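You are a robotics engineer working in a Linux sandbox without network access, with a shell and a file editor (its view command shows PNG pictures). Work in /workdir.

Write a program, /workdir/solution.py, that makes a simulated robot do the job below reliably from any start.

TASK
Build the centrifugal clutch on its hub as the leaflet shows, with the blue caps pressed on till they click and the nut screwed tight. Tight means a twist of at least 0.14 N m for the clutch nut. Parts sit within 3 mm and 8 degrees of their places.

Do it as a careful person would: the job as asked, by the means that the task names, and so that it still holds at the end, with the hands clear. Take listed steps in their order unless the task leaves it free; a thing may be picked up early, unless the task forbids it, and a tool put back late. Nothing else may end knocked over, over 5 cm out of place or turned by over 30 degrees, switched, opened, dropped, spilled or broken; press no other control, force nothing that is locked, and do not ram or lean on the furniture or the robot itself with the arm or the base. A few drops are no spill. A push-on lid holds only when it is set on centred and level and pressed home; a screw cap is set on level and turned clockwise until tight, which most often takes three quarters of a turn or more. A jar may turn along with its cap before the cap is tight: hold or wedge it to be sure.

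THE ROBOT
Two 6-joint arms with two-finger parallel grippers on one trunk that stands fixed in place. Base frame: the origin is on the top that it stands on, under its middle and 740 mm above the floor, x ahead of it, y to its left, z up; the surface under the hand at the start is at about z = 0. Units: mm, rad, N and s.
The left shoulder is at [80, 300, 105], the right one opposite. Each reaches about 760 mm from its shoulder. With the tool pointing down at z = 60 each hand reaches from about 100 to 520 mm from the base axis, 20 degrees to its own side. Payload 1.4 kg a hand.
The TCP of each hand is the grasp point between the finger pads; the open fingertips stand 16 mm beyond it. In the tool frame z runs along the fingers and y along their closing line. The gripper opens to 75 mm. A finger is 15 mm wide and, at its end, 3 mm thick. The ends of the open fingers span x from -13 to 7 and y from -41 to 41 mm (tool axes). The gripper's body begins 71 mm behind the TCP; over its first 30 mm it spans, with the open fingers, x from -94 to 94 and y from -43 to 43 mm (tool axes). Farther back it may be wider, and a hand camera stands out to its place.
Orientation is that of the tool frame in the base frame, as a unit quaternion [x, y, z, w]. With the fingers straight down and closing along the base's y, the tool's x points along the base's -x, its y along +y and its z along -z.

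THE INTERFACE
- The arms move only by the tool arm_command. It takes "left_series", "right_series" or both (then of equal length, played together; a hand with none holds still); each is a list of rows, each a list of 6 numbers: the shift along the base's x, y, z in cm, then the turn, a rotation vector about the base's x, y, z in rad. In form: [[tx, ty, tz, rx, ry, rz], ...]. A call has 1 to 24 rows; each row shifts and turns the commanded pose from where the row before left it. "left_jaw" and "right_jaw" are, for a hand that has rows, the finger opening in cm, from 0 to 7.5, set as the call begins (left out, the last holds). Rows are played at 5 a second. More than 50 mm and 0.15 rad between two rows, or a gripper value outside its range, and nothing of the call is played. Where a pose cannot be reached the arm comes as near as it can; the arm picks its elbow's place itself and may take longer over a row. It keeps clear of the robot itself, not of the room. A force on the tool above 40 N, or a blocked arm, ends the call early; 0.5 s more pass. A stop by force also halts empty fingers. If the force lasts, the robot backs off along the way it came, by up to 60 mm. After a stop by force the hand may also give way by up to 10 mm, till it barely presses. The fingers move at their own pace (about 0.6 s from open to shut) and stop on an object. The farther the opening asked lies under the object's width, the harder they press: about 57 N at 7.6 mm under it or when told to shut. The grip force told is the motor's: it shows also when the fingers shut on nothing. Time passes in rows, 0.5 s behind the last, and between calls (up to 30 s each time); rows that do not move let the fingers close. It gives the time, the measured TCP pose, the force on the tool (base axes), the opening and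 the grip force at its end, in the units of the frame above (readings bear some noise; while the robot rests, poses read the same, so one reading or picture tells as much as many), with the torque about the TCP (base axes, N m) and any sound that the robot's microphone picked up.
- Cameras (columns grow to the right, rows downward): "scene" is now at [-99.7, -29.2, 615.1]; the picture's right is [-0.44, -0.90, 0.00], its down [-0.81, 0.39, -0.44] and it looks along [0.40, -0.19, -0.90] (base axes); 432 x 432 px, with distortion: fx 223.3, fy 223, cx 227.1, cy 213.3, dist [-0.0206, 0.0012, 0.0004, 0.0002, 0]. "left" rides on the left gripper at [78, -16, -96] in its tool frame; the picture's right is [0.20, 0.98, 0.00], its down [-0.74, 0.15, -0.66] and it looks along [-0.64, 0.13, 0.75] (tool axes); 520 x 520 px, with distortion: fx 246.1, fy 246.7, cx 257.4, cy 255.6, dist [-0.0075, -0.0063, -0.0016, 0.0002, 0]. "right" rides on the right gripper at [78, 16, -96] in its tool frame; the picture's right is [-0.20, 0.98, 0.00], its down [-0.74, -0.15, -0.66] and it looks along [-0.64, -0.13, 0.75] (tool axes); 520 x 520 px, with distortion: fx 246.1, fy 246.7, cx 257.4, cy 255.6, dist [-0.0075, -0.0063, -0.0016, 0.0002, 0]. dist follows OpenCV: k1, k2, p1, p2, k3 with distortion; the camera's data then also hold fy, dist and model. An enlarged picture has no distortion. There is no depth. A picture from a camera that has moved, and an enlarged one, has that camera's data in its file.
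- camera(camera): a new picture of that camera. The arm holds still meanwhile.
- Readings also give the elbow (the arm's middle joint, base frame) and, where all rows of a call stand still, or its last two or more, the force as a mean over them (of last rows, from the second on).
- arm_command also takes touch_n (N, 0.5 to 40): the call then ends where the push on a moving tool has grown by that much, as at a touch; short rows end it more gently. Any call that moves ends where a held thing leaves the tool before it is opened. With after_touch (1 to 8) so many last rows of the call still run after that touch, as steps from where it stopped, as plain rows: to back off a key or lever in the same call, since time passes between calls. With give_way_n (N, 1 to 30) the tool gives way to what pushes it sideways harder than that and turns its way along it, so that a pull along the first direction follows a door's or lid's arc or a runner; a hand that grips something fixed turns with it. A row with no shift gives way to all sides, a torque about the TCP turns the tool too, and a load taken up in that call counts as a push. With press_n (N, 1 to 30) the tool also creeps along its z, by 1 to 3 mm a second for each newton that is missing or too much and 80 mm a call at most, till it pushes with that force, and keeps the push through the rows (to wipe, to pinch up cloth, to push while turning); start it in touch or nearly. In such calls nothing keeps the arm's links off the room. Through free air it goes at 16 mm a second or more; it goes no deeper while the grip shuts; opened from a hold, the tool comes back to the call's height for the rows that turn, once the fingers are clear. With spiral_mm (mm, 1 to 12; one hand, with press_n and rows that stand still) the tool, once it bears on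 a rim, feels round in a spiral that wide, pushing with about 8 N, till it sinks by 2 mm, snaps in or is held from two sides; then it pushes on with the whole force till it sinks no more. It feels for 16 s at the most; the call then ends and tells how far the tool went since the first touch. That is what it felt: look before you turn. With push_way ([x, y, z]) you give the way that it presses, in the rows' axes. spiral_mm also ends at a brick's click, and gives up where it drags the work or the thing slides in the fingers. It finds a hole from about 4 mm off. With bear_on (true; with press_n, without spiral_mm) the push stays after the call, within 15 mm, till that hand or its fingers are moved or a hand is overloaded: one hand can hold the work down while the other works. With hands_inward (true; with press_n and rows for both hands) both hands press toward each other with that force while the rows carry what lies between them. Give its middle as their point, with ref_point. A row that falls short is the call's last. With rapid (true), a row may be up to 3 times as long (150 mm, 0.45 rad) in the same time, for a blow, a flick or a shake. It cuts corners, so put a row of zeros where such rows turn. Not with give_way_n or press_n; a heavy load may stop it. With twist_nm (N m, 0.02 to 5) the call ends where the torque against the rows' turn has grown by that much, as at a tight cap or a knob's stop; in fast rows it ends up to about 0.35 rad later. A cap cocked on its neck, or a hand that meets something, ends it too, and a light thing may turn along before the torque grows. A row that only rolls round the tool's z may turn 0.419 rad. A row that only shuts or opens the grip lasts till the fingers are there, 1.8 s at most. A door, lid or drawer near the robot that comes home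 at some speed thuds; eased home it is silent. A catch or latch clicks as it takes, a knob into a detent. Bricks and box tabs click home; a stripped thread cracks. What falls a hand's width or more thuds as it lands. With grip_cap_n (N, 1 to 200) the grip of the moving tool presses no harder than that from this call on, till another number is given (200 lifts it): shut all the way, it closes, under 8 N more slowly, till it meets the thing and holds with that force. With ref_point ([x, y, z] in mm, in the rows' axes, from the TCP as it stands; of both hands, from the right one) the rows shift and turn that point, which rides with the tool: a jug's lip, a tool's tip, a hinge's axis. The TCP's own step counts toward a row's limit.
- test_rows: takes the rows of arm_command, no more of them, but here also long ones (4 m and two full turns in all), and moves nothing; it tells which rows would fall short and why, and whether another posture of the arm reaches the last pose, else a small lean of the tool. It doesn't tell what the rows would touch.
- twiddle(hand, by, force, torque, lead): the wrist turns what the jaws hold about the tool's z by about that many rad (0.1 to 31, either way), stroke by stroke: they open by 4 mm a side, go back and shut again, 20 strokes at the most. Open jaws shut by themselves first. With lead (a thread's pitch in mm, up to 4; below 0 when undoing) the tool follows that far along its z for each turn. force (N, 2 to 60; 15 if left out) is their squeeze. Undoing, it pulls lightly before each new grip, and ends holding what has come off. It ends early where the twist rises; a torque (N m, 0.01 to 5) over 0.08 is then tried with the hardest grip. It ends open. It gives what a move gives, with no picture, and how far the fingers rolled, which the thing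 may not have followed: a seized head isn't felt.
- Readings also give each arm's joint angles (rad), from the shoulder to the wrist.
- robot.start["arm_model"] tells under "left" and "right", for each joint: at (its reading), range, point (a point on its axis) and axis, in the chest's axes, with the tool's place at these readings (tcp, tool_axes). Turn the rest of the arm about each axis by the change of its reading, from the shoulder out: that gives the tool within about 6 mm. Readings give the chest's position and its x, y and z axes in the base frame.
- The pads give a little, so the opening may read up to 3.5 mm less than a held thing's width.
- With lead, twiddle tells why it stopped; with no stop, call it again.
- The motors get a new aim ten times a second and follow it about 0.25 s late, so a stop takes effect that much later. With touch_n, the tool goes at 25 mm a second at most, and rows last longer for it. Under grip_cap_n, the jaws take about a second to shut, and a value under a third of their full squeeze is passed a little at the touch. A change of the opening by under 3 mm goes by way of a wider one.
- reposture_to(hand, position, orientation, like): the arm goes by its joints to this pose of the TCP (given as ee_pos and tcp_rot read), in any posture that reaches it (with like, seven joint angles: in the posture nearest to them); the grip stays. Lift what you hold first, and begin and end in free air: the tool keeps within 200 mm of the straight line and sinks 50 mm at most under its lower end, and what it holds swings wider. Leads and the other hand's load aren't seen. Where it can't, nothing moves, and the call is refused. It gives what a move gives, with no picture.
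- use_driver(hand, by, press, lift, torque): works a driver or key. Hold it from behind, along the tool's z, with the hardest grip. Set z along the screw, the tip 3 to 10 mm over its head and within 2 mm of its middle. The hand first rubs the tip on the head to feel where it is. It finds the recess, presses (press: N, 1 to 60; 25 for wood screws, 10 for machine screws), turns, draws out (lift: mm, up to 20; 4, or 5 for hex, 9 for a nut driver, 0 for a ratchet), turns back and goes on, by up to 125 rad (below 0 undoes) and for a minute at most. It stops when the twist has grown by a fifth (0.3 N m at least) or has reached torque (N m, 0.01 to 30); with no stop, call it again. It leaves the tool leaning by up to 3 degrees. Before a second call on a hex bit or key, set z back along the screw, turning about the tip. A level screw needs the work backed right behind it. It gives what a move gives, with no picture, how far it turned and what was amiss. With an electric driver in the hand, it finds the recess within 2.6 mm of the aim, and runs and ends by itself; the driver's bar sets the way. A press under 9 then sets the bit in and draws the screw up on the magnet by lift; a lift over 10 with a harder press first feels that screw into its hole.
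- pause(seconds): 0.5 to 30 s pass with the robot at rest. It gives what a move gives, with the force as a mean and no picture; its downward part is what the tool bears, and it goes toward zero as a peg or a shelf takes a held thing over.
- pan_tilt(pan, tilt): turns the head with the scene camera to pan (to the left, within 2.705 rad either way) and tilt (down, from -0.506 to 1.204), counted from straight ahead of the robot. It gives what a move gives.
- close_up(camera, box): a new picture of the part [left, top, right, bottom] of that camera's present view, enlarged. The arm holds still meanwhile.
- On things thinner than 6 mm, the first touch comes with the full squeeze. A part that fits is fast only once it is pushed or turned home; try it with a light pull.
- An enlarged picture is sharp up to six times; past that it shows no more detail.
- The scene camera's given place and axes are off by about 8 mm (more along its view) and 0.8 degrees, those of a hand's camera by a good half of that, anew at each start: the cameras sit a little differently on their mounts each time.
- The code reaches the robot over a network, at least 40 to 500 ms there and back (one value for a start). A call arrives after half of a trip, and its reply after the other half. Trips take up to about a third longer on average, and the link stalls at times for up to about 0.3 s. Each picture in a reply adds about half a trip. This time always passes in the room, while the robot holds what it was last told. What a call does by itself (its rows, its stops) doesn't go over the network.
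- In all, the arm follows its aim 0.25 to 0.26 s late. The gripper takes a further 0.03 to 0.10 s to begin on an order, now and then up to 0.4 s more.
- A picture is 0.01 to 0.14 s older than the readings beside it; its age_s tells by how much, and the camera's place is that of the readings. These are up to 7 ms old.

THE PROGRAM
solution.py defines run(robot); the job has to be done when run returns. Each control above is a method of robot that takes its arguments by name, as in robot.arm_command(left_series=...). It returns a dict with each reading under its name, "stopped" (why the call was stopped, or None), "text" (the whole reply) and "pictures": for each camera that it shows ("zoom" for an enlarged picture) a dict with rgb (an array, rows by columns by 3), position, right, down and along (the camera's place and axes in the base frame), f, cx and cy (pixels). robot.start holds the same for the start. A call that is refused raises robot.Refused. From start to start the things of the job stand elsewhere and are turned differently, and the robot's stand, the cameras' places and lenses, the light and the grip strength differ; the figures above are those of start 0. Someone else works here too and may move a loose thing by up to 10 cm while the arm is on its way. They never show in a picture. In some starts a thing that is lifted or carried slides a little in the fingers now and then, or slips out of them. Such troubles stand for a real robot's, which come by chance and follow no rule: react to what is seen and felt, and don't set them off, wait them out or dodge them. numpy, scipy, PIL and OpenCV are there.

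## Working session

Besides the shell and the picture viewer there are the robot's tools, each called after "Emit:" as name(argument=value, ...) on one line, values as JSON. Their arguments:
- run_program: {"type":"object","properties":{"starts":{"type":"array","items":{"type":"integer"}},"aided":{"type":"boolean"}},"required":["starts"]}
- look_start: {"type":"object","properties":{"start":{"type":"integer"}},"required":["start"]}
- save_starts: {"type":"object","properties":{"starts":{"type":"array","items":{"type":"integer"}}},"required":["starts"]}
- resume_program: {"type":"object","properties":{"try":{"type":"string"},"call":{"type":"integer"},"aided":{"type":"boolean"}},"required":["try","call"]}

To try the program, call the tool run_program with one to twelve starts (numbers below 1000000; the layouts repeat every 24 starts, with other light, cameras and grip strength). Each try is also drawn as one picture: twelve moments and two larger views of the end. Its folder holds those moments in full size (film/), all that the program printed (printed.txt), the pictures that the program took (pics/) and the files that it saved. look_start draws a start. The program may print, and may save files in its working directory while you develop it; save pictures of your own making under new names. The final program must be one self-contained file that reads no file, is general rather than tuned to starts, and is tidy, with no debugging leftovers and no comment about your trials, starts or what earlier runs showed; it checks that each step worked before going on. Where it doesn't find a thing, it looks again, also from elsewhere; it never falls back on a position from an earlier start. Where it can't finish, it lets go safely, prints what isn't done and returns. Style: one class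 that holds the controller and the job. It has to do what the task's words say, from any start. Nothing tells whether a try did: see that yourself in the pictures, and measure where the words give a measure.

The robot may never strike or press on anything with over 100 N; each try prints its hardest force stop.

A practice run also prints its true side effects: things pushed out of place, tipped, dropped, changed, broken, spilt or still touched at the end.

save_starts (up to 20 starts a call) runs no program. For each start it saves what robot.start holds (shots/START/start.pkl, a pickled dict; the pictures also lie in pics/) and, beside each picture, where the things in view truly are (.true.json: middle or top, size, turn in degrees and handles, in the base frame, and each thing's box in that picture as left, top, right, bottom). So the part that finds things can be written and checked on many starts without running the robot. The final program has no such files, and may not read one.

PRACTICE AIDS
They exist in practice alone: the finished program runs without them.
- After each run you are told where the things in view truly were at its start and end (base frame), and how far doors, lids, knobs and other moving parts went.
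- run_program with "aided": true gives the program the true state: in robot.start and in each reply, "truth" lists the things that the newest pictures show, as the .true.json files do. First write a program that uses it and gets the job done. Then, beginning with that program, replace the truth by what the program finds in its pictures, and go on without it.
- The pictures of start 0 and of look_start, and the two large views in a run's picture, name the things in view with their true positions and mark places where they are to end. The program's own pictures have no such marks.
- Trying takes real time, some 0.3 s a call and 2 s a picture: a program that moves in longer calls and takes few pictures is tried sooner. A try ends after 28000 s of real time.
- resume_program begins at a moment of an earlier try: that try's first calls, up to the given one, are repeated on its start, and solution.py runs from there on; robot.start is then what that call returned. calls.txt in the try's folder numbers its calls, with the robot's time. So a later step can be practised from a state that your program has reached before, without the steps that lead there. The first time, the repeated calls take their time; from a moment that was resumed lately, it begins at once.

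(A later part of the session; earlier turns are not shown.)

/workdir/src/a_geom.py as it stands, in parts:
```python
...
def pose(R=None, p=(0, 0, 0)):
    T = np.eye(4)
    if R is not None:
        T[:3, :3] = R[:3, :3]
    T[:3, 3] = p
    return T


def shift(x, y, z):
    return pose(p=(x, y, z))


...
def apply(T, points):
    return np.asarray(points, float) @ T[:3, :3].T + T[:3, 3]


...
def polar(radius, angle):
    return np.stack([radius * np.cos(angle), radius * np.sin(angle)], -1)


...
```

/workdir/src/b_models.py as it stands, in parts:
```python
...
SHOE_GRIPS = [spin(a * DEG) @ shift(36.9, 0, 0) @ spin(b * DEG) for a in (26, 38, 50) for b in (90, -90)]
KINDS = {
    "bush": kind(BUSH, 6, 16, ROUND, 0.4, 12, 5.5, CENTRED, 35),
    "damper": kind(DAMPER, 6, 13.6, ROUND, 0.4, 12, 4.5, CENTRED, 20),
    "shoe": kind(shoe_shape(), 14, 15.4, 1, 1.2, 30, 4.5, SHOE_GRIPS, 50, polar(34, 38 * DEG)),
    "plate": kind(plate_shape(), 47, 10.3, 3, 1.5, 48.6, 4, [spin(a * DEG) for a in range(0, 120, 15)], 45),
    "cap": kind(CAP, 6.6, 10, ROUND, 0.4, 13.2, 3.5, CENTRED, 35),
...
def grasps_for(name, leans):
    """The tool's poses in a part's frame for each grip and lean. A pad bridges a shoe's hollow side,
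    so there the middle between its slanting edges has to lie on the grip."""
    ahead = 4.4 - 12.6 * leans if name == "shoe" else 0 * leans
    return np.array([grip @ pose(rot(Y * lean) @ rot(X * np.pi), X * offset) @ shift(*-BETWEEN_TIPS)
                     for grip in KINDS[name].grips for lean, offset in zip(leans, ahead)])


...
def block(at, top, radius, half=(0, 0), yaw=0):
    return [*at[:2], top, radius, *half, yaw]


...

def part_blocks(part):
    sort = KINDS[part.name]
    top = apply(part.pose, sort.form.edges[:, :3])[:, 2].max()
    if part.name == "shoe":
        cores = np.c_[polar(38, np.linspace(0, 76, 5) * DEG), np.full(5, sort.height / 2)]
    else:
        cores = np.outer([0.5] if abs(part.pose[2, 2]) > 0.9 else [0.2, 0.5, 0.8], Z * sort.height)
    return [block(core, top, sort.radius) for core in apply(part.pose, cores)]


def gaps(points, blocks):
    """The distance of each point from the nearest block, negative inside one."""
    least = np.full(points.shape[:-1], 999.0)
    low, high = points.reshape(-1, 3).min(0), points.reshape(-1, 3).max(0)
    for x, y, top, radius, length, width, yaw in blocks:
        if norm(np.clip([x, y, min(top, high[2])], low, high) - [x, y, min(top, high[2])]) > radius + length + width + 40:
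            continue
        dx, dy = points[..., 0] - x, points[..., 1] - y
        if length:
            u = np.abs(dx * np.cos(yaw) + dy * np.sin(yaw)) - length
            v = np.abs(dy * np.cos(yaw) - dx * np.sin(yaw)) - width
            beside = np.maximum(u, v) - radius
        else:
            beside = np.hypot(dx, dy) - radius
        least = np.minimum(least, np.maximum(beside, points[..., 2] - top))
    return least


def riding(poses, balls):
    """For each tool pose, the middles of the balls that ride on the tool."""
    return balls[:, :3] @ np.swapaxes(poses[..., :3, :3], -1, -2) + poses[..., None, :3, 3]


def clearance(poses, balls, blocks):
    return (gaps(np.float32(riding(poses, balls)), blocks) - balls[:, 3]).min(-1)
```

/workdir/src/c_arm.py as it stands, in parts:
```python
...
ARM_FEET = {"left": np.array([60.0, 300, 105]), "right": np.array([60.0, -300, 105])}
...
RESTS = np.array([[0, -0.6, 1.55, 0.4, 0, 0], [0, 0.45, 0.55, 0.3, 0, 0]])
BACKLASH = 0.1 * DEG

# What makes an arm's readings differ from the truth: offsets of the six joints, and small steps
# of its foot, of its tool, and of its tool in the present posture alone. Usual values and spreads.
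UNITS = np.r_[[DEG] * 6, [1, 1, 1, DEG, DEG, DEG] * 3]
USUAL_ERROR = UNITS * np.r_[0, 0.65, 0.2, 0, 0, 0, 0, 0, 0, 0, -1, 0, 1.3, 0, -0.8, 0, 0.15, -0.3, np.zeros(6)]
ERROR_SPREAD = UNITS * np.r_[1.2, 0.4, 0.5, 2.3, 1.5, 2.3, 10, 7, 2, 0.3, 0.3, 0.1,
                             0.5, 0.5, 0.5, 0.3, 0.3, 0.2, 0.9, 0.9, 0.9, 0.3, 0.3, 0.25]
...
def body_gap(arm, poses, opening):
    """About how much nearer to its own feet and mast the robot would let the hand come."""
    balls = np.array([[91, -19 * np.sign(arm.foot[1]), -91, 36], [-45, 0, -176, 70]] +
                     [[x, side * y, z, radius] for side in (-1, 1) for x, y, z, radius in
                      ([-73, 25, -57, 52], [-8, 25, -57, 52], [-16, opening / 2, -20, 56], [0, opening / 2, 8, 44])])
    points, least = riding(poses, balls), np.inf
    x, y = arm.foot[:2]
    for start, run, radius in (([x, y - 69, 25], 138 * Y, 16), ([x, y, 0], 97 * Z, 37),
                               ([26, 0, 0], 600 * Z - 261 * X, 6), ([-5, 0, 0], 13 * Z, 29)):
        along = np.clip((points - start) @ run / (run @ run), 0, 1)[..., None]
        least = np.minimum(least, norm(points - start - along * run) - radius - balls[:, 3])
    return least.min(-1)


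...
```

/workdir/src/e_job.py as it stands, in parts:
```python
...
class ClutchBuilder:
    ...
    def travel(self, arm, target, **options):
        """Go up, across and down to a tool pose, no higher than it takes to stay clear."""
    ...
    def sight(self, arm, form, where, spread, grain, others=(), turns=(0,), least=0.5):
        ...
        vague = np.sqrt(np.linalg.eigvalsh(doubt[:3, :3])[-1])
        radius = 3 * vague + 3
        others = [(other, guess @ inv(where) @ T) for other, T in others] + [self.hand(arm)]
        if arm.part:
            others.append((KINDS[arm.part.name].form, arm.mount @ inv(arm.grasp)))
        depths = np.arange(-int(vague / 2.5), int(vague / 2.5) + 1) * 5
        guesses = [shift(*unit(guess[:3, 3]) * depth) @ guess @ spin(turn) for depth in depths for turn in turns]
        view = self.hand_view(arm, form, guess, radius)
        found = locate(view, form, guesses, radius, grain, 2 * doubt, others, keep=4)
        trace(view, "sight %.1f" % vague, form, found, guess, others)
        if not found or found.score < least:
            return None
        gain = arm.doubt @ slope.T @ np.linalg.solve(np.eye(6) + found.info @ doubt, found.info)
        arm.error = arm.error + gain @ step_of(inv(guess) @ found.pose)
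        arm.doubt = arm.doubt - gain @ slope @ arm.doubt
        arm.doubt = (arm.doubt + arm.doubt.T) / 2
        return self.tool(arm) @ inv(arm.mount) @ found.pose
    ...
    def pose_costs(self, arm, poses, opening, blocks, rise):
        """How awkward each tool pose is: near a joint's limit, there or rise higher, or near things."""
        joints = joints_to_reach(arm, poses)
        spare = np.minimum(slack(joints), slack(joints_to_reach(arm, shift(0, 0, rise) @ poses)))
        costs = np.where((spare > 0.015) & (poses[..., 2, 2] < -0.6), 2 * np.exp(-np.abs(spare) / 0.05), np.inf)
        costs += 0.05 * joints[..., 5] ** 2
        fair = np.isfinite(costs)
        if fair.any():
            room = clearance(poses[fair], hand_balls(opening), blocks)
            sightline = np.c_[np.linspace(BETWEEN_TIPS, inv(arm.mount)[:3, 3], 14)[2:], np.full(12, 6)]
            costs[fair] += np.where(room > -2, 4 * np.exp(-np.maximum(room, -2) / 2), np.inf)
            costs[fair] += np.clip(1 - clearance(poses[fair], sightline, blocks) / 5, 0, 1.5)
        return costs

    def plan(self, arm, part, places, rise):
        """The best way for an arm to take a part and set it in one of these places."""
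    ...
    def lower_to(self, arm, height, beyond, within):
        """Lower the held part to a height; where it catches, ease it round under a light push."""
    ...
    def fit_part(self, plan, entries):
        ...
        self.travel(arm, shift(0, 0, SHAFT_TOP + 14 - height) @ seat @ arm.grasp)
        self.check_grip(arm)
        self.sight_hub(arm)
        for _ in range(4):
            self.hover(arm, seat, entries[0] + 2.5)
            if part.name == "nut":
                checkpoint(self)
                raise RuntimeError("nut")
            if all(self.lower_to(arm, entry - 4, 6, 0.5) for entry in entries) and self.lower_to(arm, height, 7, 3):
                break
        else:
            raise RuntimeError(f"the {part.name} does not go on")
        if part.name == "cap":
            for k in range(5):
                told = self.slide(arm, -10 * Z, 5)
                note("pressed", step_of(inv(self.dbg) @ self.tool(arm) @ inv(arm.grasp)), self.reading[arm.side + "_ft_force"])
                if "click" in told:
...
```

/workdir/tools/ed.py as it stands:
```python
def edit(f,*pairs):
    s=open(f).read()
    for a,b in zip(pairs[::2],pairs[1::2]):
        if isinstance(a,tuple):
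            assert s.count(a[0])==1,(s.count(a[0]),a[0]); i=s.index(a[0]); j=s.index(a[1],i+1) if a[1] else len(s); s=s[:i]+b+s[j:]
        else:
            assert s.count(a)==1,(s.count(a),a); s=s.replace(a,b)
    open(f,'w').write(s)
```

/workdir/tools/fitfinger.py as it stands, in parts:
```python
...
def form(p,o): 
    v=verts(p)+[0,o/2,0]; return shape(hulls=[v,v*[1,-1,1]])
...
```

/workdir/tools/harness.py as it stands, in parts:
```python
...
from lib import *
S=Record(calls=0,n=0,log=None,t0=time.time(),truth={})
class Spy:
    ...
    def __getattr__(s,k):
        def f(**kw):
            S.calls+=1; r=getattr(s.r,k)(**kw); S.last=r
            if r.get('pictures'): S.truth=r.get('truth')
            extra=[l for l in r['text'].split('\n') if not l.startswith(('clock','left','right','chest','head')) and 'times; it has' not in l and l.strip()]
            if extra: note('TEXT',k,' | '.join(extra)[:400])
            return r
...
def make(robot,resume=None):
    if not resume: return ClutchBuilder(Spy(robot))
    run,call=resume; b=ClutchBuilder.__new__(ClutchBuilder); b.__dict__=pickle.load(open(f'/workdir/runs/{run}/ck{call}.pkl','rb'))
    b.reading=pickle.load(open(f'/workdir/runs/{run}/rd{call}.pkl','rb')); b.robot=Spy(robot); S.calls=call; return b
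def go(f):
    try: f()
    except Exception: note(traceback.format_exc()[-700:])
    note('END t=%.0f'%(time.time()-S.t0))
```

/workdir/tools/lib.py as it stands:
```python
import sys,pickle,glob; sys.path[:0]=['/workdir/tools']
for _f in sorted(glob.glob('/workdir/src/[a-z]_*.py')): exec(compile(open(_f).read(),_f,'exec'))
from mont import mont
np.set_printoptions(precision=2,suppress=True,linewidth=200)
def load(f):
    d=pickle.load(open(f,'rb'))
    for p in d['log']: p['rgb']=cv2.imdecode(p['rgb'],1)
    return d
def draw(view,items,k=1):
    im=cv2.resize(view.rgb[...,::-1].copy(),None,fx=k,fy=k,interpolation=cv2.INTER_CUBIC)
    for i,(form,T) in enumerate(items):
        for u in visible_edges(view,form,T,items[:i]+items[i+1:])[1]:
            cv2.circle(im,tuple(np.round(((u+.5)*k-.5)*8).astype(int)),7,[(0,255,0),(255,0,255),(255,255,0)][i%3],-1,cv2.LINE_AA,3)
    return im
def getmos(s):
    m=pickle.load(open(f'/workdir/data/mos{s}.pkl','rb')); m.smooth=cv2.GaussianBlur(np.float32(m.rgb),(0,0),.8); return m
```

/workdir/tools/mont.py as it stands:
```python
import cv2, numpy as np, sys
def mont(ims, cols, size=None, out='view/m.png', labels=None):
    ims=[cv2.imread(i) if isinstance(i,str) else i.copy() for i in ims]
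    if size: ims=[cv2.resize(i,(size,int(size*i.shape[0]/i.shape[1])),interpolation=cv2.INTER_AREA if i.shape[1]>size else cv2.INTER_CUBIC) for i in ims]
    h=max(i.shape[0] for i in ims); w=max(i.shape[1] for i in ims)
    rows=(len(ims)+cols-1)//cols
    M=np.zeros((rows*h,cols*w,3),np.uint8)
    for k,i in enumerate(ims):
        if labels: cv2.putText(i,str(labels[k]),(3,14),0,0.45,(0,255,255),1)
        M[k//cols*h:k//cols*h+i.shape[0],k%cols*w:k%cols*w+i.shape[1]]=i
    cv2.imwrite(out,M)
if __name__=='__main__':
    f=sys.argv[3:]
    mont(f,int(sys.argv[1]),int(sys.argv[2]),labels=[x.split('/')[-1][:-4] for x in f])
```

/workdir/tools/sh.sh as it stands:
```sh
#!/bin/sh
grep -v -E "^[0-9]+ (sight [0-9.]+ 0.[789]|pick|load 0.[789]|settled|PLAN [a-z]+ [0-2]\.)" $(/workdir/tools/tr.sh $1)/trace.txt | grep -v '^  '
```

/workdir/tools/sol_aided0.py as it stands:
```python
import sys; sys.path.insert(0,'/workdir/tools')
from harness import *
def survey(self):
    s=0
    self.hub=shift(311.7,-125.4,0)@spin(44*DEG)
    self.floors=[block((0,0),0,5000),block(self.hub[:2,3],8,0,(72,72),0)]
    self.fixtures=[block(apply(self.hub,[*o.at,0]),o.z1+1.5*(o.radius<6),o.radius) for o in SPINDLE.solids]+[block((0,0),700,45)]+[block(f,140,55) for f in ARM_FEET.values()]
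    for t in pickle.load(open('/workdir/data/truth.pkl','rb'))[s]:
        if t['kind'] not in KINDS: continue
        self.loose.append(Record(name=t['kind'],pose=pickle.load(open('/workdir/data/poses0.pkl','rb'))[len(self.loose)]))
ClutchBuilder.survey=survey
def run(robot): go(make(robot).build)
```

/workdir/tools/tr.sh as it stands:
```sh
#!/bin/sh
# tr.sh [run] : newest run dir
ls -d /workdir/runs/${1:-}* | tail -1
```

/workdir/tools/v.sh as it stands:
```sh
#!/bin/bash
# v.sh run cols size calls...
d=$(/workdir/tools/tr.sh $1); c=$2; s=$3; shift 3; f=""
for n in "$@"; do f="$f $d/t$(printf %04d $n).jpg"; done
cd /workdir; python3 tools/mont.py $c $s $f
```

```bash
cd /workdir && python3 - <<'EOF'
import sys; sys.path.insert(0,'tools')
from ed import edit
edit('src/c_arm.py',('    points, least = riding','        along = np.clip'),'''    points, least = riding(poses, balls), np.inf
    for start, run, radius in BODY:
''','''BACKLASH = 0.1 * DEG
''','''BACKLASH = 0.1 * DEG

# The mast and the arms' feet as capsules: start, run and radius.
BODY = [([26, 0, 0], 600 * Z - 261 * X, 6), ([-5, 0, 0], 13 * Z, 29),
        *[([x, y - 69, 25], 138 * Y, 16) for x, y, _ in ARM_FEET.values()],
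        *[([x, y, 0], 97 * Z, 37) for x, y, _ in ARM_FEET.values()]]
''','nearer to its own feet and mast the','nearer to its body the')
edit('src/e_job.py','''            costs[fair] += np.clip(1 - clearance(poses[fair], sightline, blocks) / 5, 0, 1.5)
''','''            costs[fair] += np.clip(1 - clearance(poses[fair], sightline, blocks) / 5, 0, 1.5)
            room = np.min([body_gap(arm, shift(0, 0, up) @ poses[fair], opening) for up in (0, 40)], 0)
            costs[fair] += np.where(room > -8, 4 * np.exp(-np.maximum(room, -8) / 8), np.inf)
''')
edit('tools/sol_aided0.py',"+[block((0,0),700,45)]+[block(f,140,55) for f in ARM_FEET.values()]","")
EOF
cat > solution.py <<'EOF'
import sys; sys.path.insert(0,'/workdir/tools')
from sol_aided0 import *
def run(robot):
    b=make(robot,('019_start0',214)); b.fixtures=b.fixtures[:-3]; go(b.build)
EOF
python3 -c "import solution"
```

```text
(no output)
```

Emit:
resume_program(try="019_start0", call=214, aided=true)

```text
start 0: the program ran to its end; ended at 426 s after 64 calls; force stops 0; side effects: cl shoe0 is still touched; picture: runs/022_start0/film.png
truly, at the start (base frame, mm): clutch shoe middle [165.0, -340.0, 8.0], turned -107.0 degrees; clutch shoe middle [434.0, -150.0, 8.0], turned 77.0 degrees; bronze pivot bush middle [255.0, 162.0, 17.0], turned -33.0 degrees; clutch shoe middle [249.0, -364.0, 8.0], turned -4.0 degrees; side plate middle [129.0, -520.0, 6.0], turned 174.0 degrees; needle bearing middle [311.0, -258.0, 24.0], turned 56.0 degrees; sprocket drum middle [451.0, -295.0, 24.0], turned 9.0 degrees; thrust washer middle [313.0, 38.0, 16.0], turned -103.0 degrees; blue retaining cap middle [250.0, 111.0, 14.0], turned -120.0 degrees; blue retaining cap middle [106.0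, 170.0, 5.0], turned 134.0 degrees; clutch nut middle [264.0, -263.0, 8.0], turned 19.0 degrees; hand cleaner tin middle [665.0, 270.0, 50.0], turned -100.0 degrees; clutch leaflet middle [629.0, -130.0, 133.0], turned -90.0 degrees; rusty recoil spring middle [570.0, 520.0, 7.0], turned -90.0 degrees; scrap tray middle [170.0, 515.0, 14.0], turned -90.0 degrees; gasket set carton middle [675.0, -630.0, 55.0], turned -94.0 degrees
truly, at the end (base frame, mm): rubber damper middle [301.0, -93.0, 46.0], turned -66.0 degrees; clutch shoe middle [337.0, -150.0, 51.0], turned -90.0 degrees; bronze pivot bush middle [319.0, -167.0, 47.0], turned 135.0 degrees; rubber damper middle [346.0, -141.0, 46.0], turned 45.0 degrees; clutch shoe middle [313.0, -98.0, 47.0], turned 29.0 degrees; bronze pivot bush middle [274.0, -120.0, 47.0], turned -56.0 degrees; rubber damper middle [283.0, -156.0, 46.0], turned 55.0 degrees; clutch shoe middle [280.0, -143.0, 47.0], turned 149.0 degrees; side plate middle [129.0, -520.0, 6.0], turned 174.0 degrees; needle bearing middle [311.0, -258.0, 24.0], turned 56.0 degrees; sprocket drum middle [451.0, -295.0, 24.0], turned 9.0 degrees; thrust washer middle [313.0, 38.0, 16.0], turned -103.0 degrees; blue retaining cap middle [448.0, 11.0, 5.0], turned -28.0 degrees; blue retaining cap middle [250.0, 111.0, 14.0], turned -120.0 degrees; blue retaining cap middle [106.0, 170.0, 5.0], turned 134.0 degrees; clutch nut middle [264.0, -263.0, 8.0], turned 19.0 degrees
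```

```bash
cd /workdir && tools/sh.sh
```

```text
214 CK t=71 clock 321.00
214 PLAN shoe 5.57
221 grip 31.10 44.60
234 lowered 51.10 50.12 [-0.1 1.4 10.8 0.3 -0.2 0.1] [2.9 2.5 4.1] 30.50
235 lowered 39.10 49.55 [-0.3 2.0 10.2 0.6 -0.0 0.2] [8.1 4.5 12.6] 30.50
236 lowered 39.10 48.30 [-0.7 1.9 9.1 1.0 0.6 0.1] [3.3 0.8 8.8] 30.50
237 lowered 39.10 46.03 [-0.4 1.4 7.2 0.6 0.9 -0.2] [8.4 2.6 10.1] 30.20
249 lowered 51.10 49.47 [0.7 1.4 10.2 0.3 -0.2 0.3] [3.9 2.7 3.8] 30.50
250 lowered 39.10 47.72 [-0.1 1.6 8.6 0.7 0.4 0.1] [7.8 3.7 11.8] 30.20
251 lowered 39.10 47.27 [-0.1 1.5 8.3 0.9 1.0 -0.1] [3.6 0.2 9.6] 30.20
252 lowered 39.10 45.38 [-0.1 1.2 6.7 0.5 1.2 -0.1] [7.0 2.8 10.1] 30.20
261 lowered 51.10 48.41 [0.4 1.8 9.1 0.2 -0.2 0.1] [2.9 1.3 2.4] 30.20
262 lowered 39.10 47.14 [-0.8 1.9 8.0 0.4 0.3 -0.0] [7.1 4.1 10.2] 30.20
263 lowered 39.10 45.79 [-0.5 1.6 6.8 0.6 0.8 -0.0] [3.2 1.6 8.0] 30.20
264 lowered 39.10 43.63 [-0.3 1.5 5.1 0.0 1.2 -0.2] [6.7 2.9 10.8] 30.00
275 lowered 51.10 47.36 [0.4 1.3 8.2 0.2 0.1 0.3] [2.0 1.1 1.4] 30.20
276 lowered 39.10 46.40 [0.0 1.6 7.3 0.5 0.4 0.0] [4.6 3.2 9.3] 30.20
277 lowered 39.10 45.54 [-0.0 1.5 6.6 0.6 0.8 0.0] [2.8 1.0 7.6] 30.00
278 lowered 39.10 43.06 [0.1 1.3 4.5 -0.1 1.1 -0.1] [7.2 3.1 10.5] 30.00
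278 Traceback (most recent call last):
RuntimeError: the shoe does not go on

278 END t=216
```

```bash
cd /workdir && grep -E "load|settled|pick" runs/022_start0/trace.txt; ls runs/022_start0/*.jpg | tr '\n' ' '; tools/v.sh 022 3 520 $(grep -E "load" runs/022_start0/trace.txt | awk '{print $1}' | sed -n '1p;3p;$p') $(grep -E "sight" runs/022_start0/trace.txt | awk '{print $1}' | sed -n '2p;4p;$p')
```

```text
220 pick shoe [0.0 0.5 0.4 0.2 0.1 0.1]
223 load 0.81 318 [-0.3 1.7 0.7 -0.5 -0.5 -2.7]
227 load 0.79 317 [0.9 -0.8 -0.3 -0.6 -1.6 1.0]
230 load 0.81 316 [-0.1 0.0 -0.0 -0.1 -0.2 -0.2]
233 settled [0.1 0.4 -0.6 -0.3 -0.5 0.1]
239 load 0.81 316 [0.3 -0.4 0.1 -1.2 -1.0 0.1]
242 load 0.81 317 [0.0 -0.0 -0.0 -0.1 -0.1 -0.0]
248 settled [0.2 -0.2 -0.0 -0.4 -0.2 0.1]
254 load 0.81 314 [0.2 -0.2 -0.2 -0.6 -0.8 0.1]
257 load 0.82 313 [0.0 -0.0 -0.0 -0.0 -0.2 0.0]
260 settled [-0.3 -0.2 0.2 -0.5 -0.2 0.0]
266 load 0.82 313 [0.2 -0.2 -0.1 -0.5 -0.6 0.1]
269 load 0.82 314 [0.0 -0.0 -0.0 -0.0 -0.1 0.0]
274 settled [-0.3 -0.2 0.8 -0.4 0.2 0.2]
runs/022_start0/t0216.jpg runs/022_start0/t0218.jpg runs/022_start0/t0223.jpg runs/022_start0/t0225.jpg runs/022_start0/t0227.jpg runs/022_start0/t0228.jpg runs/022_start0/t0230.jpg runs/022_start0/t0231.jpg runs/022_start0/t0239.jpg runs/022_start0/t0240.jpg runs/022_start0/t0242.jpg runs/022_start0/t0243.jpg runs/022_start0/t0254.jpg runs/022_start0/t0255.jpg runs/022_start0/t0257.jpg runs/022_start0/t0258.jpg runs/022_start0/t0266.jpg runs/022_start0/t0267.jpg runs/022_start0/t0269.jpg runs/022_start0/t0270.jpg 
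```

View /workdir/view/m.png

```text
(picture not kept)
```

```bash
cd /workdir && python3 - <<'EOF'
import sys; sys.path.insert(0,'tools')
from ed import edit
edit('src/b_models.py','1.2, 30, 4.5, SHOE_GRIPS','1.2, 29.5, 7, SHOE_GRIPS','ahead = 4.4 - 12.6 * leans','ahead = 3.4 - 9.7 * leans')
edit('src/e_job.py','grain, 2 * doubt, others, keep=4)','grain, 2 * doubt + np.diag([1, 1, 1, 1e-4, 1e-4, 1e-4]), others, keep=4)',
'self.lower_to(arm, height, 7, 3):','self.lower_to(arm, height + 5 * (part.name == "shoe"), 7, 3):')
EOF
python3 -c "import solution"
```

```text
(no output)
```

Emit:
resume_program(try="019_start0", call=214, aided=true)

```text
start 0: the program ran to its end; ended at 930 s after 420 calls; force stops 0; side effects: none; picture: runs/023_start0/film.png
truly, at the start (base frame, mm): clutch shoe middle [165.0, -340.0, 8.0], turned -107.0 degrees; clutch shoe middle [434.0, -150.0, 8.0], turned 77.0 degrees; bronze pivot bush middle [255.0, 162.0, 17.0], turned -33.0 degrees; clutch shoe middle [249.0, -364.0, 8.0], turned -4.0 degrees; side plate middle [129.0, -520.0, 6.0], turned 174.0 degrees; needle bearing middle [311.0, -258.0, 24.0], turned 56.0 degrees; sprocket drum middle [451.0, -295.0, 24.0], turned 9.0 degrees; thrust washer middle [313.0, 38.0, 16.0], turned -103.0 degrees; blue retaining cap middle [250.0, 111.0, 14.0], turned -120.0 degrees; blue retaining cap middle [106.0, 170.0, 5.0], turned 134.0 degrees; clutch nut middle [264.0, -263.0, 8.0], turned 19.0 degrees; hand cleaner tin middle [665.0, 270.0, 50.0], turned -100.0 degrees; clutch leaflet middle [629.0, -130.0, 133.0], turned -90.0 degrees; rusty recoil spring middle [570.0, 520.0, 7.0], turned -90.0 degrees; scrap tray middle [170.0, 515.0, 14.0],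 turned -90.0 degrees; gasket set carton middle [675.0, -630.0, 55.0], turned -94.0 degrees
truly, at the end (base frame, mm): clutch shoe middle [313.0, -98.0, 47.0], turned 29.0 degrees; clutch shoe middle [280.0, -143.0, 47.0], turned 149.0 degrees; side plate middle [310.0, -130.0, 61.0], turned -90.0 degrees; needle bearing middle [311.0, -258.0, 24.0], turned 56.0 degrees; blue retaining cap middle [448.0, 11.0, 5.0], turned -28.0 degrees; blue retaining cap middle [158.0, -59.0, 5.0], turned -42.0 degrees; blue retaining cap middle [106.0, 170.0, 5.0], turned 134.0 degrees; clutch nut middle [264.0, -263.0, 8.0], turned 19.0 degrees
```

```bash
cd /workdir && tools/sh.sh
```

```text
214 CK t=1 clock 321.00
214 PLAN shoe 5.30
221 grip 30.20 44.80
235 lowered 51.10 49.55 [1.0 1.1 10.1 0.8 -0.2 0.2] [5.1 2.6 4.8] 30.20
236 lowered 44.10 49.07 [0.2 1.9 9.5 1.3 0.1 0.1] [8.0 5.1 10.1] 30.20
237 lowered 44.10 48.20 [-0.4 1.3 8.9 1.5 0.7 0.2] [5.7 1.4 7.9] 30.20
238 lowered 44.10 46.53 [0.1 1.4 7.5 0.9 0.9 0.1] [6.9 3.0 8.6] 30.20
243 FITTED shoe [1.3 -0.2 0.4 -0.5 -0.6 0.6]
243 CK t=59 clock 365.80
251 grip 46.70 45.10
265 lowered 61.90 56.60 [-0.3 -0.9 1.5 0.0 0.1 -0.1] [-0.1 0.0 -0.6] 46.70
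266 lowered 55.10 55.74 [-0.8 -0.7 0.6 -0.3 0.3 -0.2] [-1.5 -0.7 4.4] 46.70
271 sight 1.0 0.67 376 [0.2 0.3 0.7 0.2 -0.0 -12.7]
271 FITTED plate [0.2 0.3 0.6 0.2 -0.0 -12.7]
271 CK t=110 clock 409.70
271 PLAN cap inf
271 RELAY cap 0.07
278 grip 12.20 31.70
286 CK t=137 clock 439.50
286 PLAN cap inf
286 RELAY cap 0.15
295 grip 12.20 29.90
303 CK t=161 clock 470.20
303 PLAN cap inf
303 RELAY cap 0.15
312 grip 12.20 30.60
320 CK t=182 clock 493.80
320 PLAN cap inf
320 RELAY cap 0.15
329 grip 12.20 30.60
337 CK t=204 clock 517.20
337 PLAN cap inf
337 RELAY cap 0.15
345 grip 12.20 30.80
353 CK t=223 clock 539.50
353 PLAN cap inf
353 RELAY cap 0.15
361 grip 12.20 30.90
369 CK t=244 clock 561.60
369 PLAN cap inf
369 RELAY cap 0.15
378 grip 12.20 30.30
386 CK t=265 clock 584.90
386 PLAN cap inf
386 RELAY cap 0.15
395 grip 12.20 30.60
403 CK t=288 clock 609.00
403 PLAN cap inf
403 RELAY cap 0.15
411 grip 11.90 30.80
419 CK t=318 clock 631.40
419 PLAN cap inf
419 RELAY cap 0.15
428 grip 11.90 31.50
436 CK t=347 clock 654.40
436 PLAN cap inf
436 RELAY cap 0.15
445 grip 11.90 30.90
453 CK t=376 clock 677.10
453 PLAN cap inf
453 RELAY cap 0.15
462 grip 11.90 32.60
470 CK t=405 clock 700.80
470 PLAN cap inf
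470 RELAY cap 0.14
478 grip 11.90 33.30
486 CK t=431 clock 723.20
486 PLAN cap inf
486 RELAY cap 0.15
495 grip 12.20 31.00
503 CK t=458 clock 746.70
503 PLAN cap inf
503 RELAY cap 0.15
512 grip 12.20 30.00
520 CK t=482 clock 770.20
520 PLAN cap inf
520 RELAY cap 0.15
528 grip 12.20 30.60
536 CK t=505 clock 792.90
536 PLAN cap inf
536 RELAY cap 0.15
545 grip 11.90 32.80
553 CK t=531 clock 816.20
553 PLAN cap inf
553 RELAY cap 0.15
561 grip 12.20 30.90
569 CK t=556 clock 838.90
569 PLAN cap inf
569 RELAY cap 0.15
577 grip 12.20 31.30
585 CK t=577 clock 860.80
585 PLAN cap inf
585 RELAY cap 0.14
593 grip 12.20 30.00
601 CK t=597 clock 883.10
601 PLAN cap inf
601 RELAY cap 0.14
610 grip 11.90 32.30
618 CK t=619 clock 906.30
618 PLAN cap inf
618 RELAY cap 0.15
626 grip 11.90 32.80
634 sight 2.3 0.32 131 [-1.8 9.3 5.0 1.2 0.7 -0.0]
634 Traceback (most recent call last):
RuntimeError: the cap is not where it was

634 END t=644
```

```bash
cd /workdir && ls runs/022_start0/film; tools/v.sh 023 3 520 242 243 253 270 271 634; grep -E "^(24[4-9]|2[56][0-9]) " runs/023_start0/trace.txt
```

```text
00_244s.png
01_258s.png
02_273s.png
03_288s.png
04_304s.png
05_321s.png
06_340s.png
07_360s.png
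08_380s.png
09_400s.png
10_423s.png
11_426s.png
246 sight 3.4 0.78 471 [-5.7 -2.1 0.8 -0.2 0.4 13.9]
248 sight 1.7 0.79 460 [0.3 -0.2 -0.1 -0.0 -0.2 0.1]
250 pick plate [-0.6 0.2 0.2 0.2 -0.3 0.3]
251 grip 46.70 45.10
253 load 0.80 418 [0.6 0.8 -0.0 0.3 -0.4 -0.1]
255 sight 1.3 0.78 358 [1.0 -1.1 -0.7 -0.1 -0.2 -0.2]
257 load 0.78 419 [-0.1 -0.2 -0.1 -0.2 0.2 0.0]
258 sight 0.8 0.73 369 [-0.2 -0.1 -0.0 -0.1 -0.6 -0.1]
264 settled [0.2 -0.9 1.2 0.2 -0.1 -0.1]
265 lowered 61.90 56.60 [-0.3 -0.9 1.5 0.0 0.1 -0.1] [-0.1 0.0 -0.6] 46.70
266 lowered 55.10 55.74 [-0.8 -0.7 0.6 -0.3 0.3 -0.2] [-1.5 -0.7 4.4] 46.70
```

View /workdir/view/m.png

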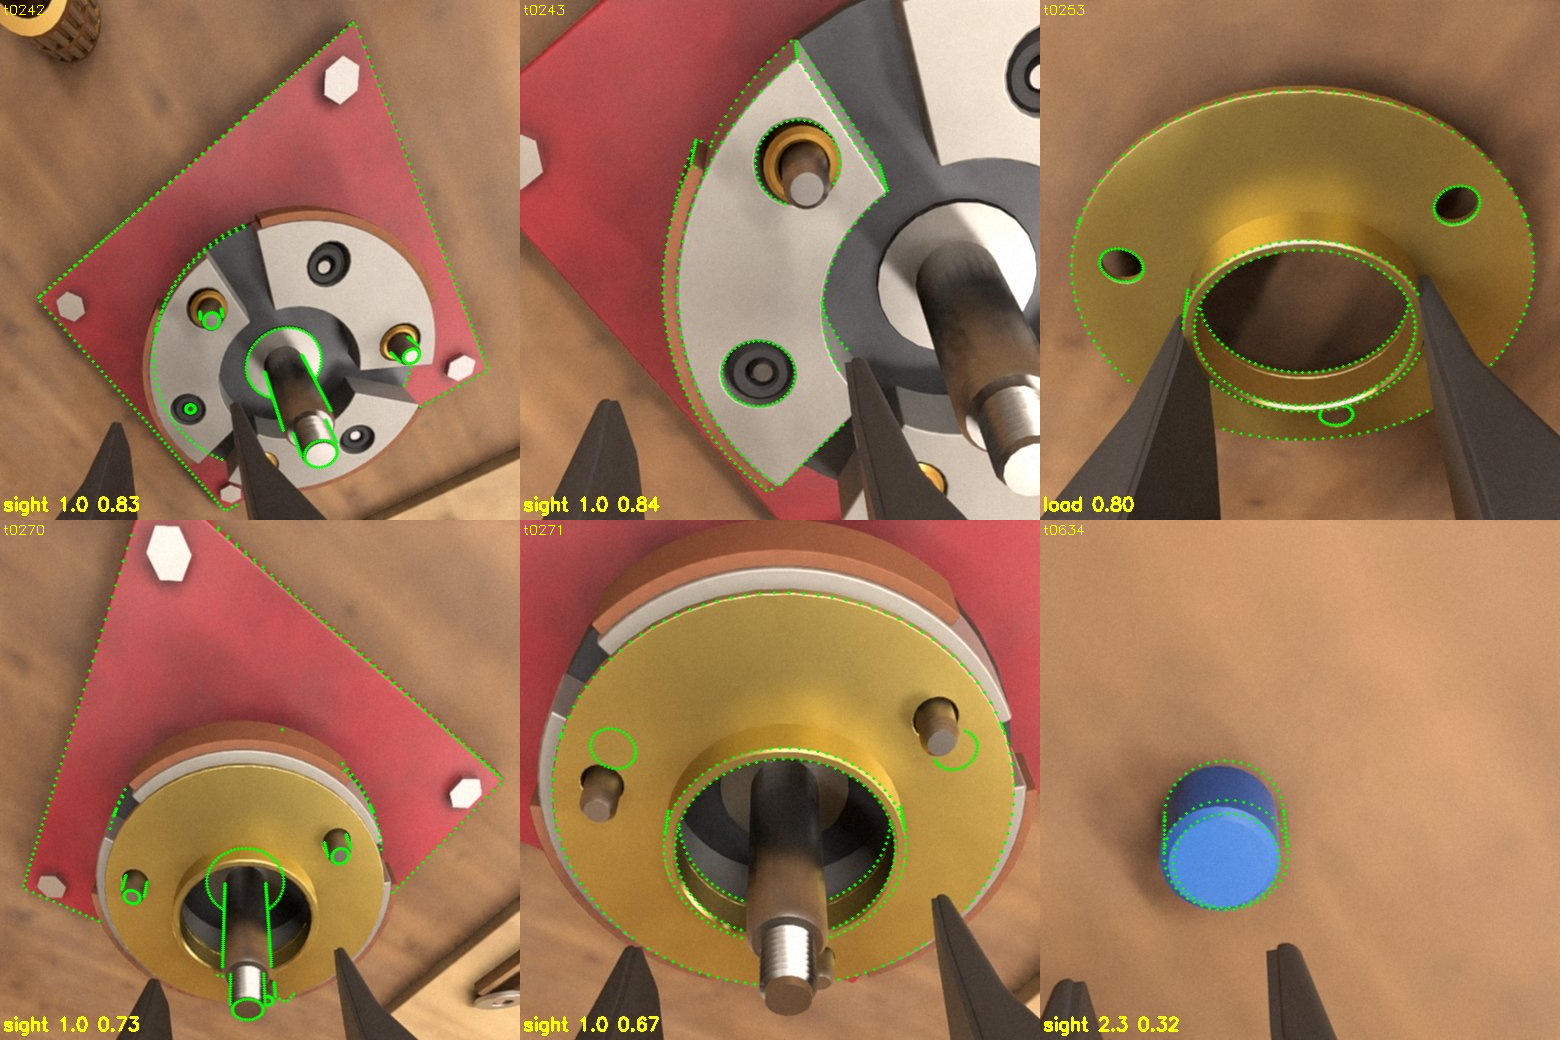

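```bash
cd /workdir && python3 - <<'EOF'
import sys; sys.path.insert(0,'tools')
from ed import edit
edit('src/b_models.py',('def part_blocks','def gaps'),'''def solid_blocks(form, T):
    return [block(top, top[2], solid.radius) for solid in form.solids for top in apply(T, [[*solid.at, solid.z1]])]


def part_blocks(part):
    sort = KINDS[part.name]
    if part.name == "shoe":
        cores = np.c_[polar(38, np.linspace(0, 76, 5) * DEG), np.full(5, sort.height / 2)]
    elif part.pose[2, 2] < 0.99:
        cores = np.outer([0.2, 0.5, 0.8], Z * sort.height)
    else:
        return solid_blocks(sort.form, part.pose)
    top = apply(part.pose, sort.form.edges[:, :3])[:, 2].max()
    return [block(core, top, sort.radius) for core in apply(part.pose, cores)]


''')
edit('tools/harness.py',"S.calls+=1; r=","S.calls+=1\n            if S.calls>S.limit: raise KeyboardInterrupt('call limit')\n            r=","truth={})","truth={},limit=3000)","except Exception:","except BaseException:")
EOF
cat > solution.py <<'EOF'
import sys; sys.path.insert(0,'/workdir/tools')
from sol_aided0 import *
def run(robot):
    S.limit=520
    b=make(robot,('023_start0',271)); go(b.build)
EOF
python3 -c "import solution"
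```

```text
(no output)
```

Emit:
resume_program(try="023_start0", call=271, aided=true)

```text
start 0: the program ran to its end; ended at 732 s after 202 calls; force stops 0; side effects: cl drum is still touched; cl washer is still touched; picture: runs/024_start0/film.png
truly, at the start (base frame, mm): clutch shoe middle [165.0, -340.0, 8.0], turned -107.0 degrees; clutch shoe middle [434.0, -150.0, 8.0], turned 77.0 degrees; bronze pivot bush middle [255.0, 162.0, 17.0], turned -33.0 degrees; clutch shoe middle [249.0, -364.0, 8.0], turned -4.0 degrees; side plate middle [129.0, -520.0, 6.0], turned 174.0 degrees; needle bearing middle [311.0, -258.0, 24.0], turned 56.0 degrees; sprocket drum middle [451.0, -295.0, 24.0], turned 9.0 degrees; thrust washer middle [313.0, 38.0, 16.0], turned -103.0 degrees; blue retaining cap middle [250.0, 111.0, 14.0], turned -120.0 degrees; blue retaining cap middle [106.0, 170.0, 5.0], turned 134.0 degrees; clutch nut middle [264.0, -263.0, 8.0], turned 19.0 degrees; hand cleaner tin middle [665.0, 270.0, 50.0], turned -100.0 degrees; clutch leaflet middle [629.0, -130.0, 133.0], turned -90.0 degrees; rusty recoil spring middle [570.0, 520.0, 7.0], turned -90.0 degrees; scrap tray middle [170.0, 515.0, 14.0], turned -90.0 degrees; gasket set carton middle [675.0, -630.0, 55.0], turned -94.0 degrees
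truly, at the end (base frame, mm): needle bearing middle [310.0, -130.0, 65.0], turned 14.0 degrees; sprocket drum middle [310.0, -130.0, 65.0], turned 14.0 degrees; thrust washer middle [309.0, -130.0, 93.0], turned -152.0 degrees; clutch nut middle [264.0, -263.0, 8.0], turned 19.0 degrees; clutch leaflet middle [629.0, -130.0, 133.0], turned -90.0 degrees
```

```bash
cd /workdir && tools/sh.sh
```

```text
271 CK t=100 clock 409.70
278 grip 12.20 30.00
288 lowered 61.90 58.99 [0.0 0.5 1.5 0.1 -0.3 0.1] [2.6 1.9 3.1] 12.20
289 lowered 57.50 58.96 [-0.1 0.8 1.5 -0.0 0.5 0.1] [4.5 4.0 5.7] 12.20
290 TEXT arm_command heard: snap
290 pressed [-0.3 0.5 -0.3 -0.2 0.9 0.2] [2.9 1.5 10.2]
291 pressed [-0.4 0.3 -0.7 -0.4 1.6 0.2] [1.9 1.4 13.4]
292 pressed [-0.4 0.3 -0.9 -0.5 2.2 0.2] [1.0 0.2 17.4]
293 pressed [-0.7 0.3 -2.7 -0.5 2.6 0.1] [0.4 0.6 21.7]
294 pressed [-0.9 -0.0 -3.5 -0.7 3.2 0.2] [-1.2 -1.2 26.8]
295 TEXT arm_command heard: pop
299 FITTED cap [-0.1 -0.3 1.7 -0.3 -0.3 0.0]
299 CK t=153 clock 454.20
308 grip 12.20 30.50
317 lowered 61.90 59.25 [0.4 -0.2 1.7 -0.0 0.4 -0.1] [1.2 -0.2 1.6] 12.20
318 lowered 57.50 58.96 [0.5 0.1 1.5 0.4 0.3 -0.2] [0.6 1.3 6.2] 12.20
319 TEXT arm_command heard: snap
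319 pressed [0.8 -0.2 0.2 0.9 0.3 -0.2] [-0.1 0.9 12.0]
320 pressed [1.3 -0.1 -0.3 1.3 -0.2 -0.2] [-1.7 1.5 18.4]
321 pressed [1.3 -0.2 -1.4 2.1 -0.5 -0.1] [-4.7 0.9 25.0]
322 pressed [1.3 -2.0 -5.6 1.9 -1.0 -0.2] [-5.4 0.6 27.9]
323 pressed [1.4 -2.3 -6.4 1.9 -1.3 -0.4] [-7.6 0.6 34.0]
324 TEXT arm_command heard: pop
325 TEXT arm_command heard: snap
328 FITTED cap [-0.2 -0.0 0.4 -0.2 -0.1 -0.0]
328 CK t=217 clock 497.50
337 grip 11.90 31.10
346 lowered 61.90 59.81 [-0.3 -0.4 2.3 -0.2 -0.2 0.1] [-1.4 -0.1 0.9] 11.90
347 lowered 57.50 59.13 [-0.0 -0.7 1.6 -0.6 -0.4 0.2] [0.6 0.1 4.8] 11.90
348 TEXT arm_command heard: snap
348 pressed [0.7 0.1 0.6 -0.8 -0.8 0.3] [0.8 -0.6 11.4]
349 pressed [1.1 0.0 -0.3 -1.4 -1.6 0.3] [-1.1 -2.9 15.4]
350 pressed [1.2 -0.3 -0.7 -1.8 -2.0 0.1] [-1.2 -3.7 22.2]
351 pressed [2.1 -0.2 -7.0 -1.8 -2.3 0.1] [-3.7 -5.3 24.1]
352 pressed [1.5 1.8 -8.9 -1.4 -2.6 0.2] [-3.7 -5.9 30.3]
353 TEXT arm_command heard: pop
354 TEXT arm_command heard: snap
357 FITTED cap [0.2 0.0 2.1 -0.3 -0.4 0.0]
357 CK t=277 clock 543.10
357 PLAN bearing 3.44
365 grip 22.10 32.10
374 lowered 99.90 94.73 [-0.3 -0.3 53.4 0.6 0.2 -0.0] [0.9 0.6 0.4] 22.10
375 lowered 85 79.25 [0.3 0.2 38.0 0.3 0.1 -0.1] [0.9 1.0 -0.2] 22.10
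376 lowered 41.30 41.77 [-0.6 -0.7 0.5 0.2 0.1 -0.0] [1.7 0.3 3.8] 22.10
381 FITTED bearing [-0.3 0.4 0.4 0.0 0.0 -0.0]
381 CK t=317 clock 580.80
383 sight 3.2 0.68 435 [3.2 3.6 0.1 -0.2 -0.2 -0.4]
385 sight 1.5 0.68 429 [-0.1 0.2 -0.0 -0.0 0.0 -0.2]
390 grip 42.40 57.00
396 load 0.69 421 [5.1 1.7 1.0 2.3 -6.7 -1.0]
399 load 0.69 420 [0.1 0.1 -0.1 0.1 -0.1 0.4]
400 sight 0.8 0.63 157 [2.1 -4.6 3.3 -0.5 -0.1 -0.2]
402 load 0.67 421 [0.1 0.0 0.0 -0.0 -0.1 -0.2]
408 lowered 54 42.17 [0.4 0.2 0.9 0.7 -0.7 -0.3] [1.1 0.3 -3.7] 42.40
409 lowered 41.30 40.34 [0.1 -0.1 -1.0 0.5 -0.0 -0.3] [1.3 2.2 2.8] 42.40
413 sight 1.0 0.59 322 [-0.0 0.9 -0.6 0.1 -0.2 0.1]
414 sight 1.0 0.51 384 [-0.2 -0.5 -1.4 0.2 0.9 -3.4]
414 FITTED drum [-0.2 -0.4 -1.2 0.2 0.9 -3.4]
414 CK t=380 clock 627.60
414 PLAN washer 5.85
417 sight 15.7 0.67 212 [12.0 -2.7 -1.7 -3.7 -3.1 -0.1]
422 grip 26.70 27.50
424 load 0.68 166 [0.1 -0.1 1.6 0.6 -0.2 0.0]
434 lowered 99.90 94.65 [0.2 0.3 5.3 0.3 -0.2 -0.1] [0.7 -3.0 2.3] 26.70
435 lowered 89.30 93.30 [0.9 0.7 4.0 -0.5 -0.6 0.0] [-0.6 1.6 2.4] 26.70
436 lowered 89.30 93.24 [1.0 0.6 3.9 -0.7 -0.7 0.0] [-2.6 5.3 1.4] 26.70
437 lowered 89.30 93.19 [1.2 0.2 3.9 -0.8 -0.8 -0.2] [-2.4 6.0 1.2] 26.70
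447 lowered 99.90 94.78 [-0.1 -0.5 5.5 0.3 -0.3 -0.0] [1.6 -4.4 2.5] 26.70
448 lowered 89.30 93.25 [-0.1 -0.3 3.9 -0.8 -0.6 -0.0] [0.1 -1.9 3.6] 26.70
449 lowered 89.30 92.83 [0.4 -0.0 3.5 -0.9 -0.8 -0.0] [-3.1 9.1 0.7] 26.70
450 lowered 89.30 93.25 [0.5 -0.1 4.0 -0.7 -0.8 -0.2] [-0.7 4.6 1.5] 26.70
457 lowered 99.90 93.81 [0.7 -0.1 4.5 0.3 -0.4 -0.1] [-2.0 4.4 -0.9] 26.70
458 lowered 89.30 93.83 [0.8 0.4 4.5 -0.6 -0.7 -0.1] [2.1 -8.6 5.8] 26.70
459 lowered 89.30 93.30 [1.0 0.6 4.0 -0.9 -0.8 0.2] [-1.6 3.6 1.4] 26.70
460 lowered 89.30 93.28 [1.1 0.5 4.0 -0.8 -0.9 -0.1] [-1.7 4.9 0.8] 26.70
470 lowered 99.90 93.96 [-0.7 -0.4 4.7 0.3 0.0 0.0] [1.4 0.4 0.7] 26.70
471 lowered 89.30 93.25 [-0.7 -0.1 4.0 -0.6 -0.3 0.0] [0.3 -2.6 3.9] 26.70
472 lowered 89.30 92.91 [-0.1 0.3 3.6 -1.0 -0.6 0.2] [-1.5 3.6 1.1] 26.70
473 lowered 89.30 92.79 [0.5 0.3 3.5 -0.7 -0.7 0.2] [-2.9 9.1 -1.6] 26.70
473 Traceback (most recent call last):
RuntimeError: the washer does not go on

473 END t=522
```

```bash
cd /workdir
python3 - <<'EOF'
import sys; sys.path.insert(0,'tools')
from ed import edit
edit('src/e_job.py','height + 5 * (part.name == "shoe")','height + 5 * (part.name in ("shoe", "washer"))')
EOF
sed -i "s/('023_start0',271)/('024_start0',414)/" solution.py; python3 -c "import solution"; tools/v.sh 024 3 520 299 399 400 414 417 424
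```

```text
(no output)
```

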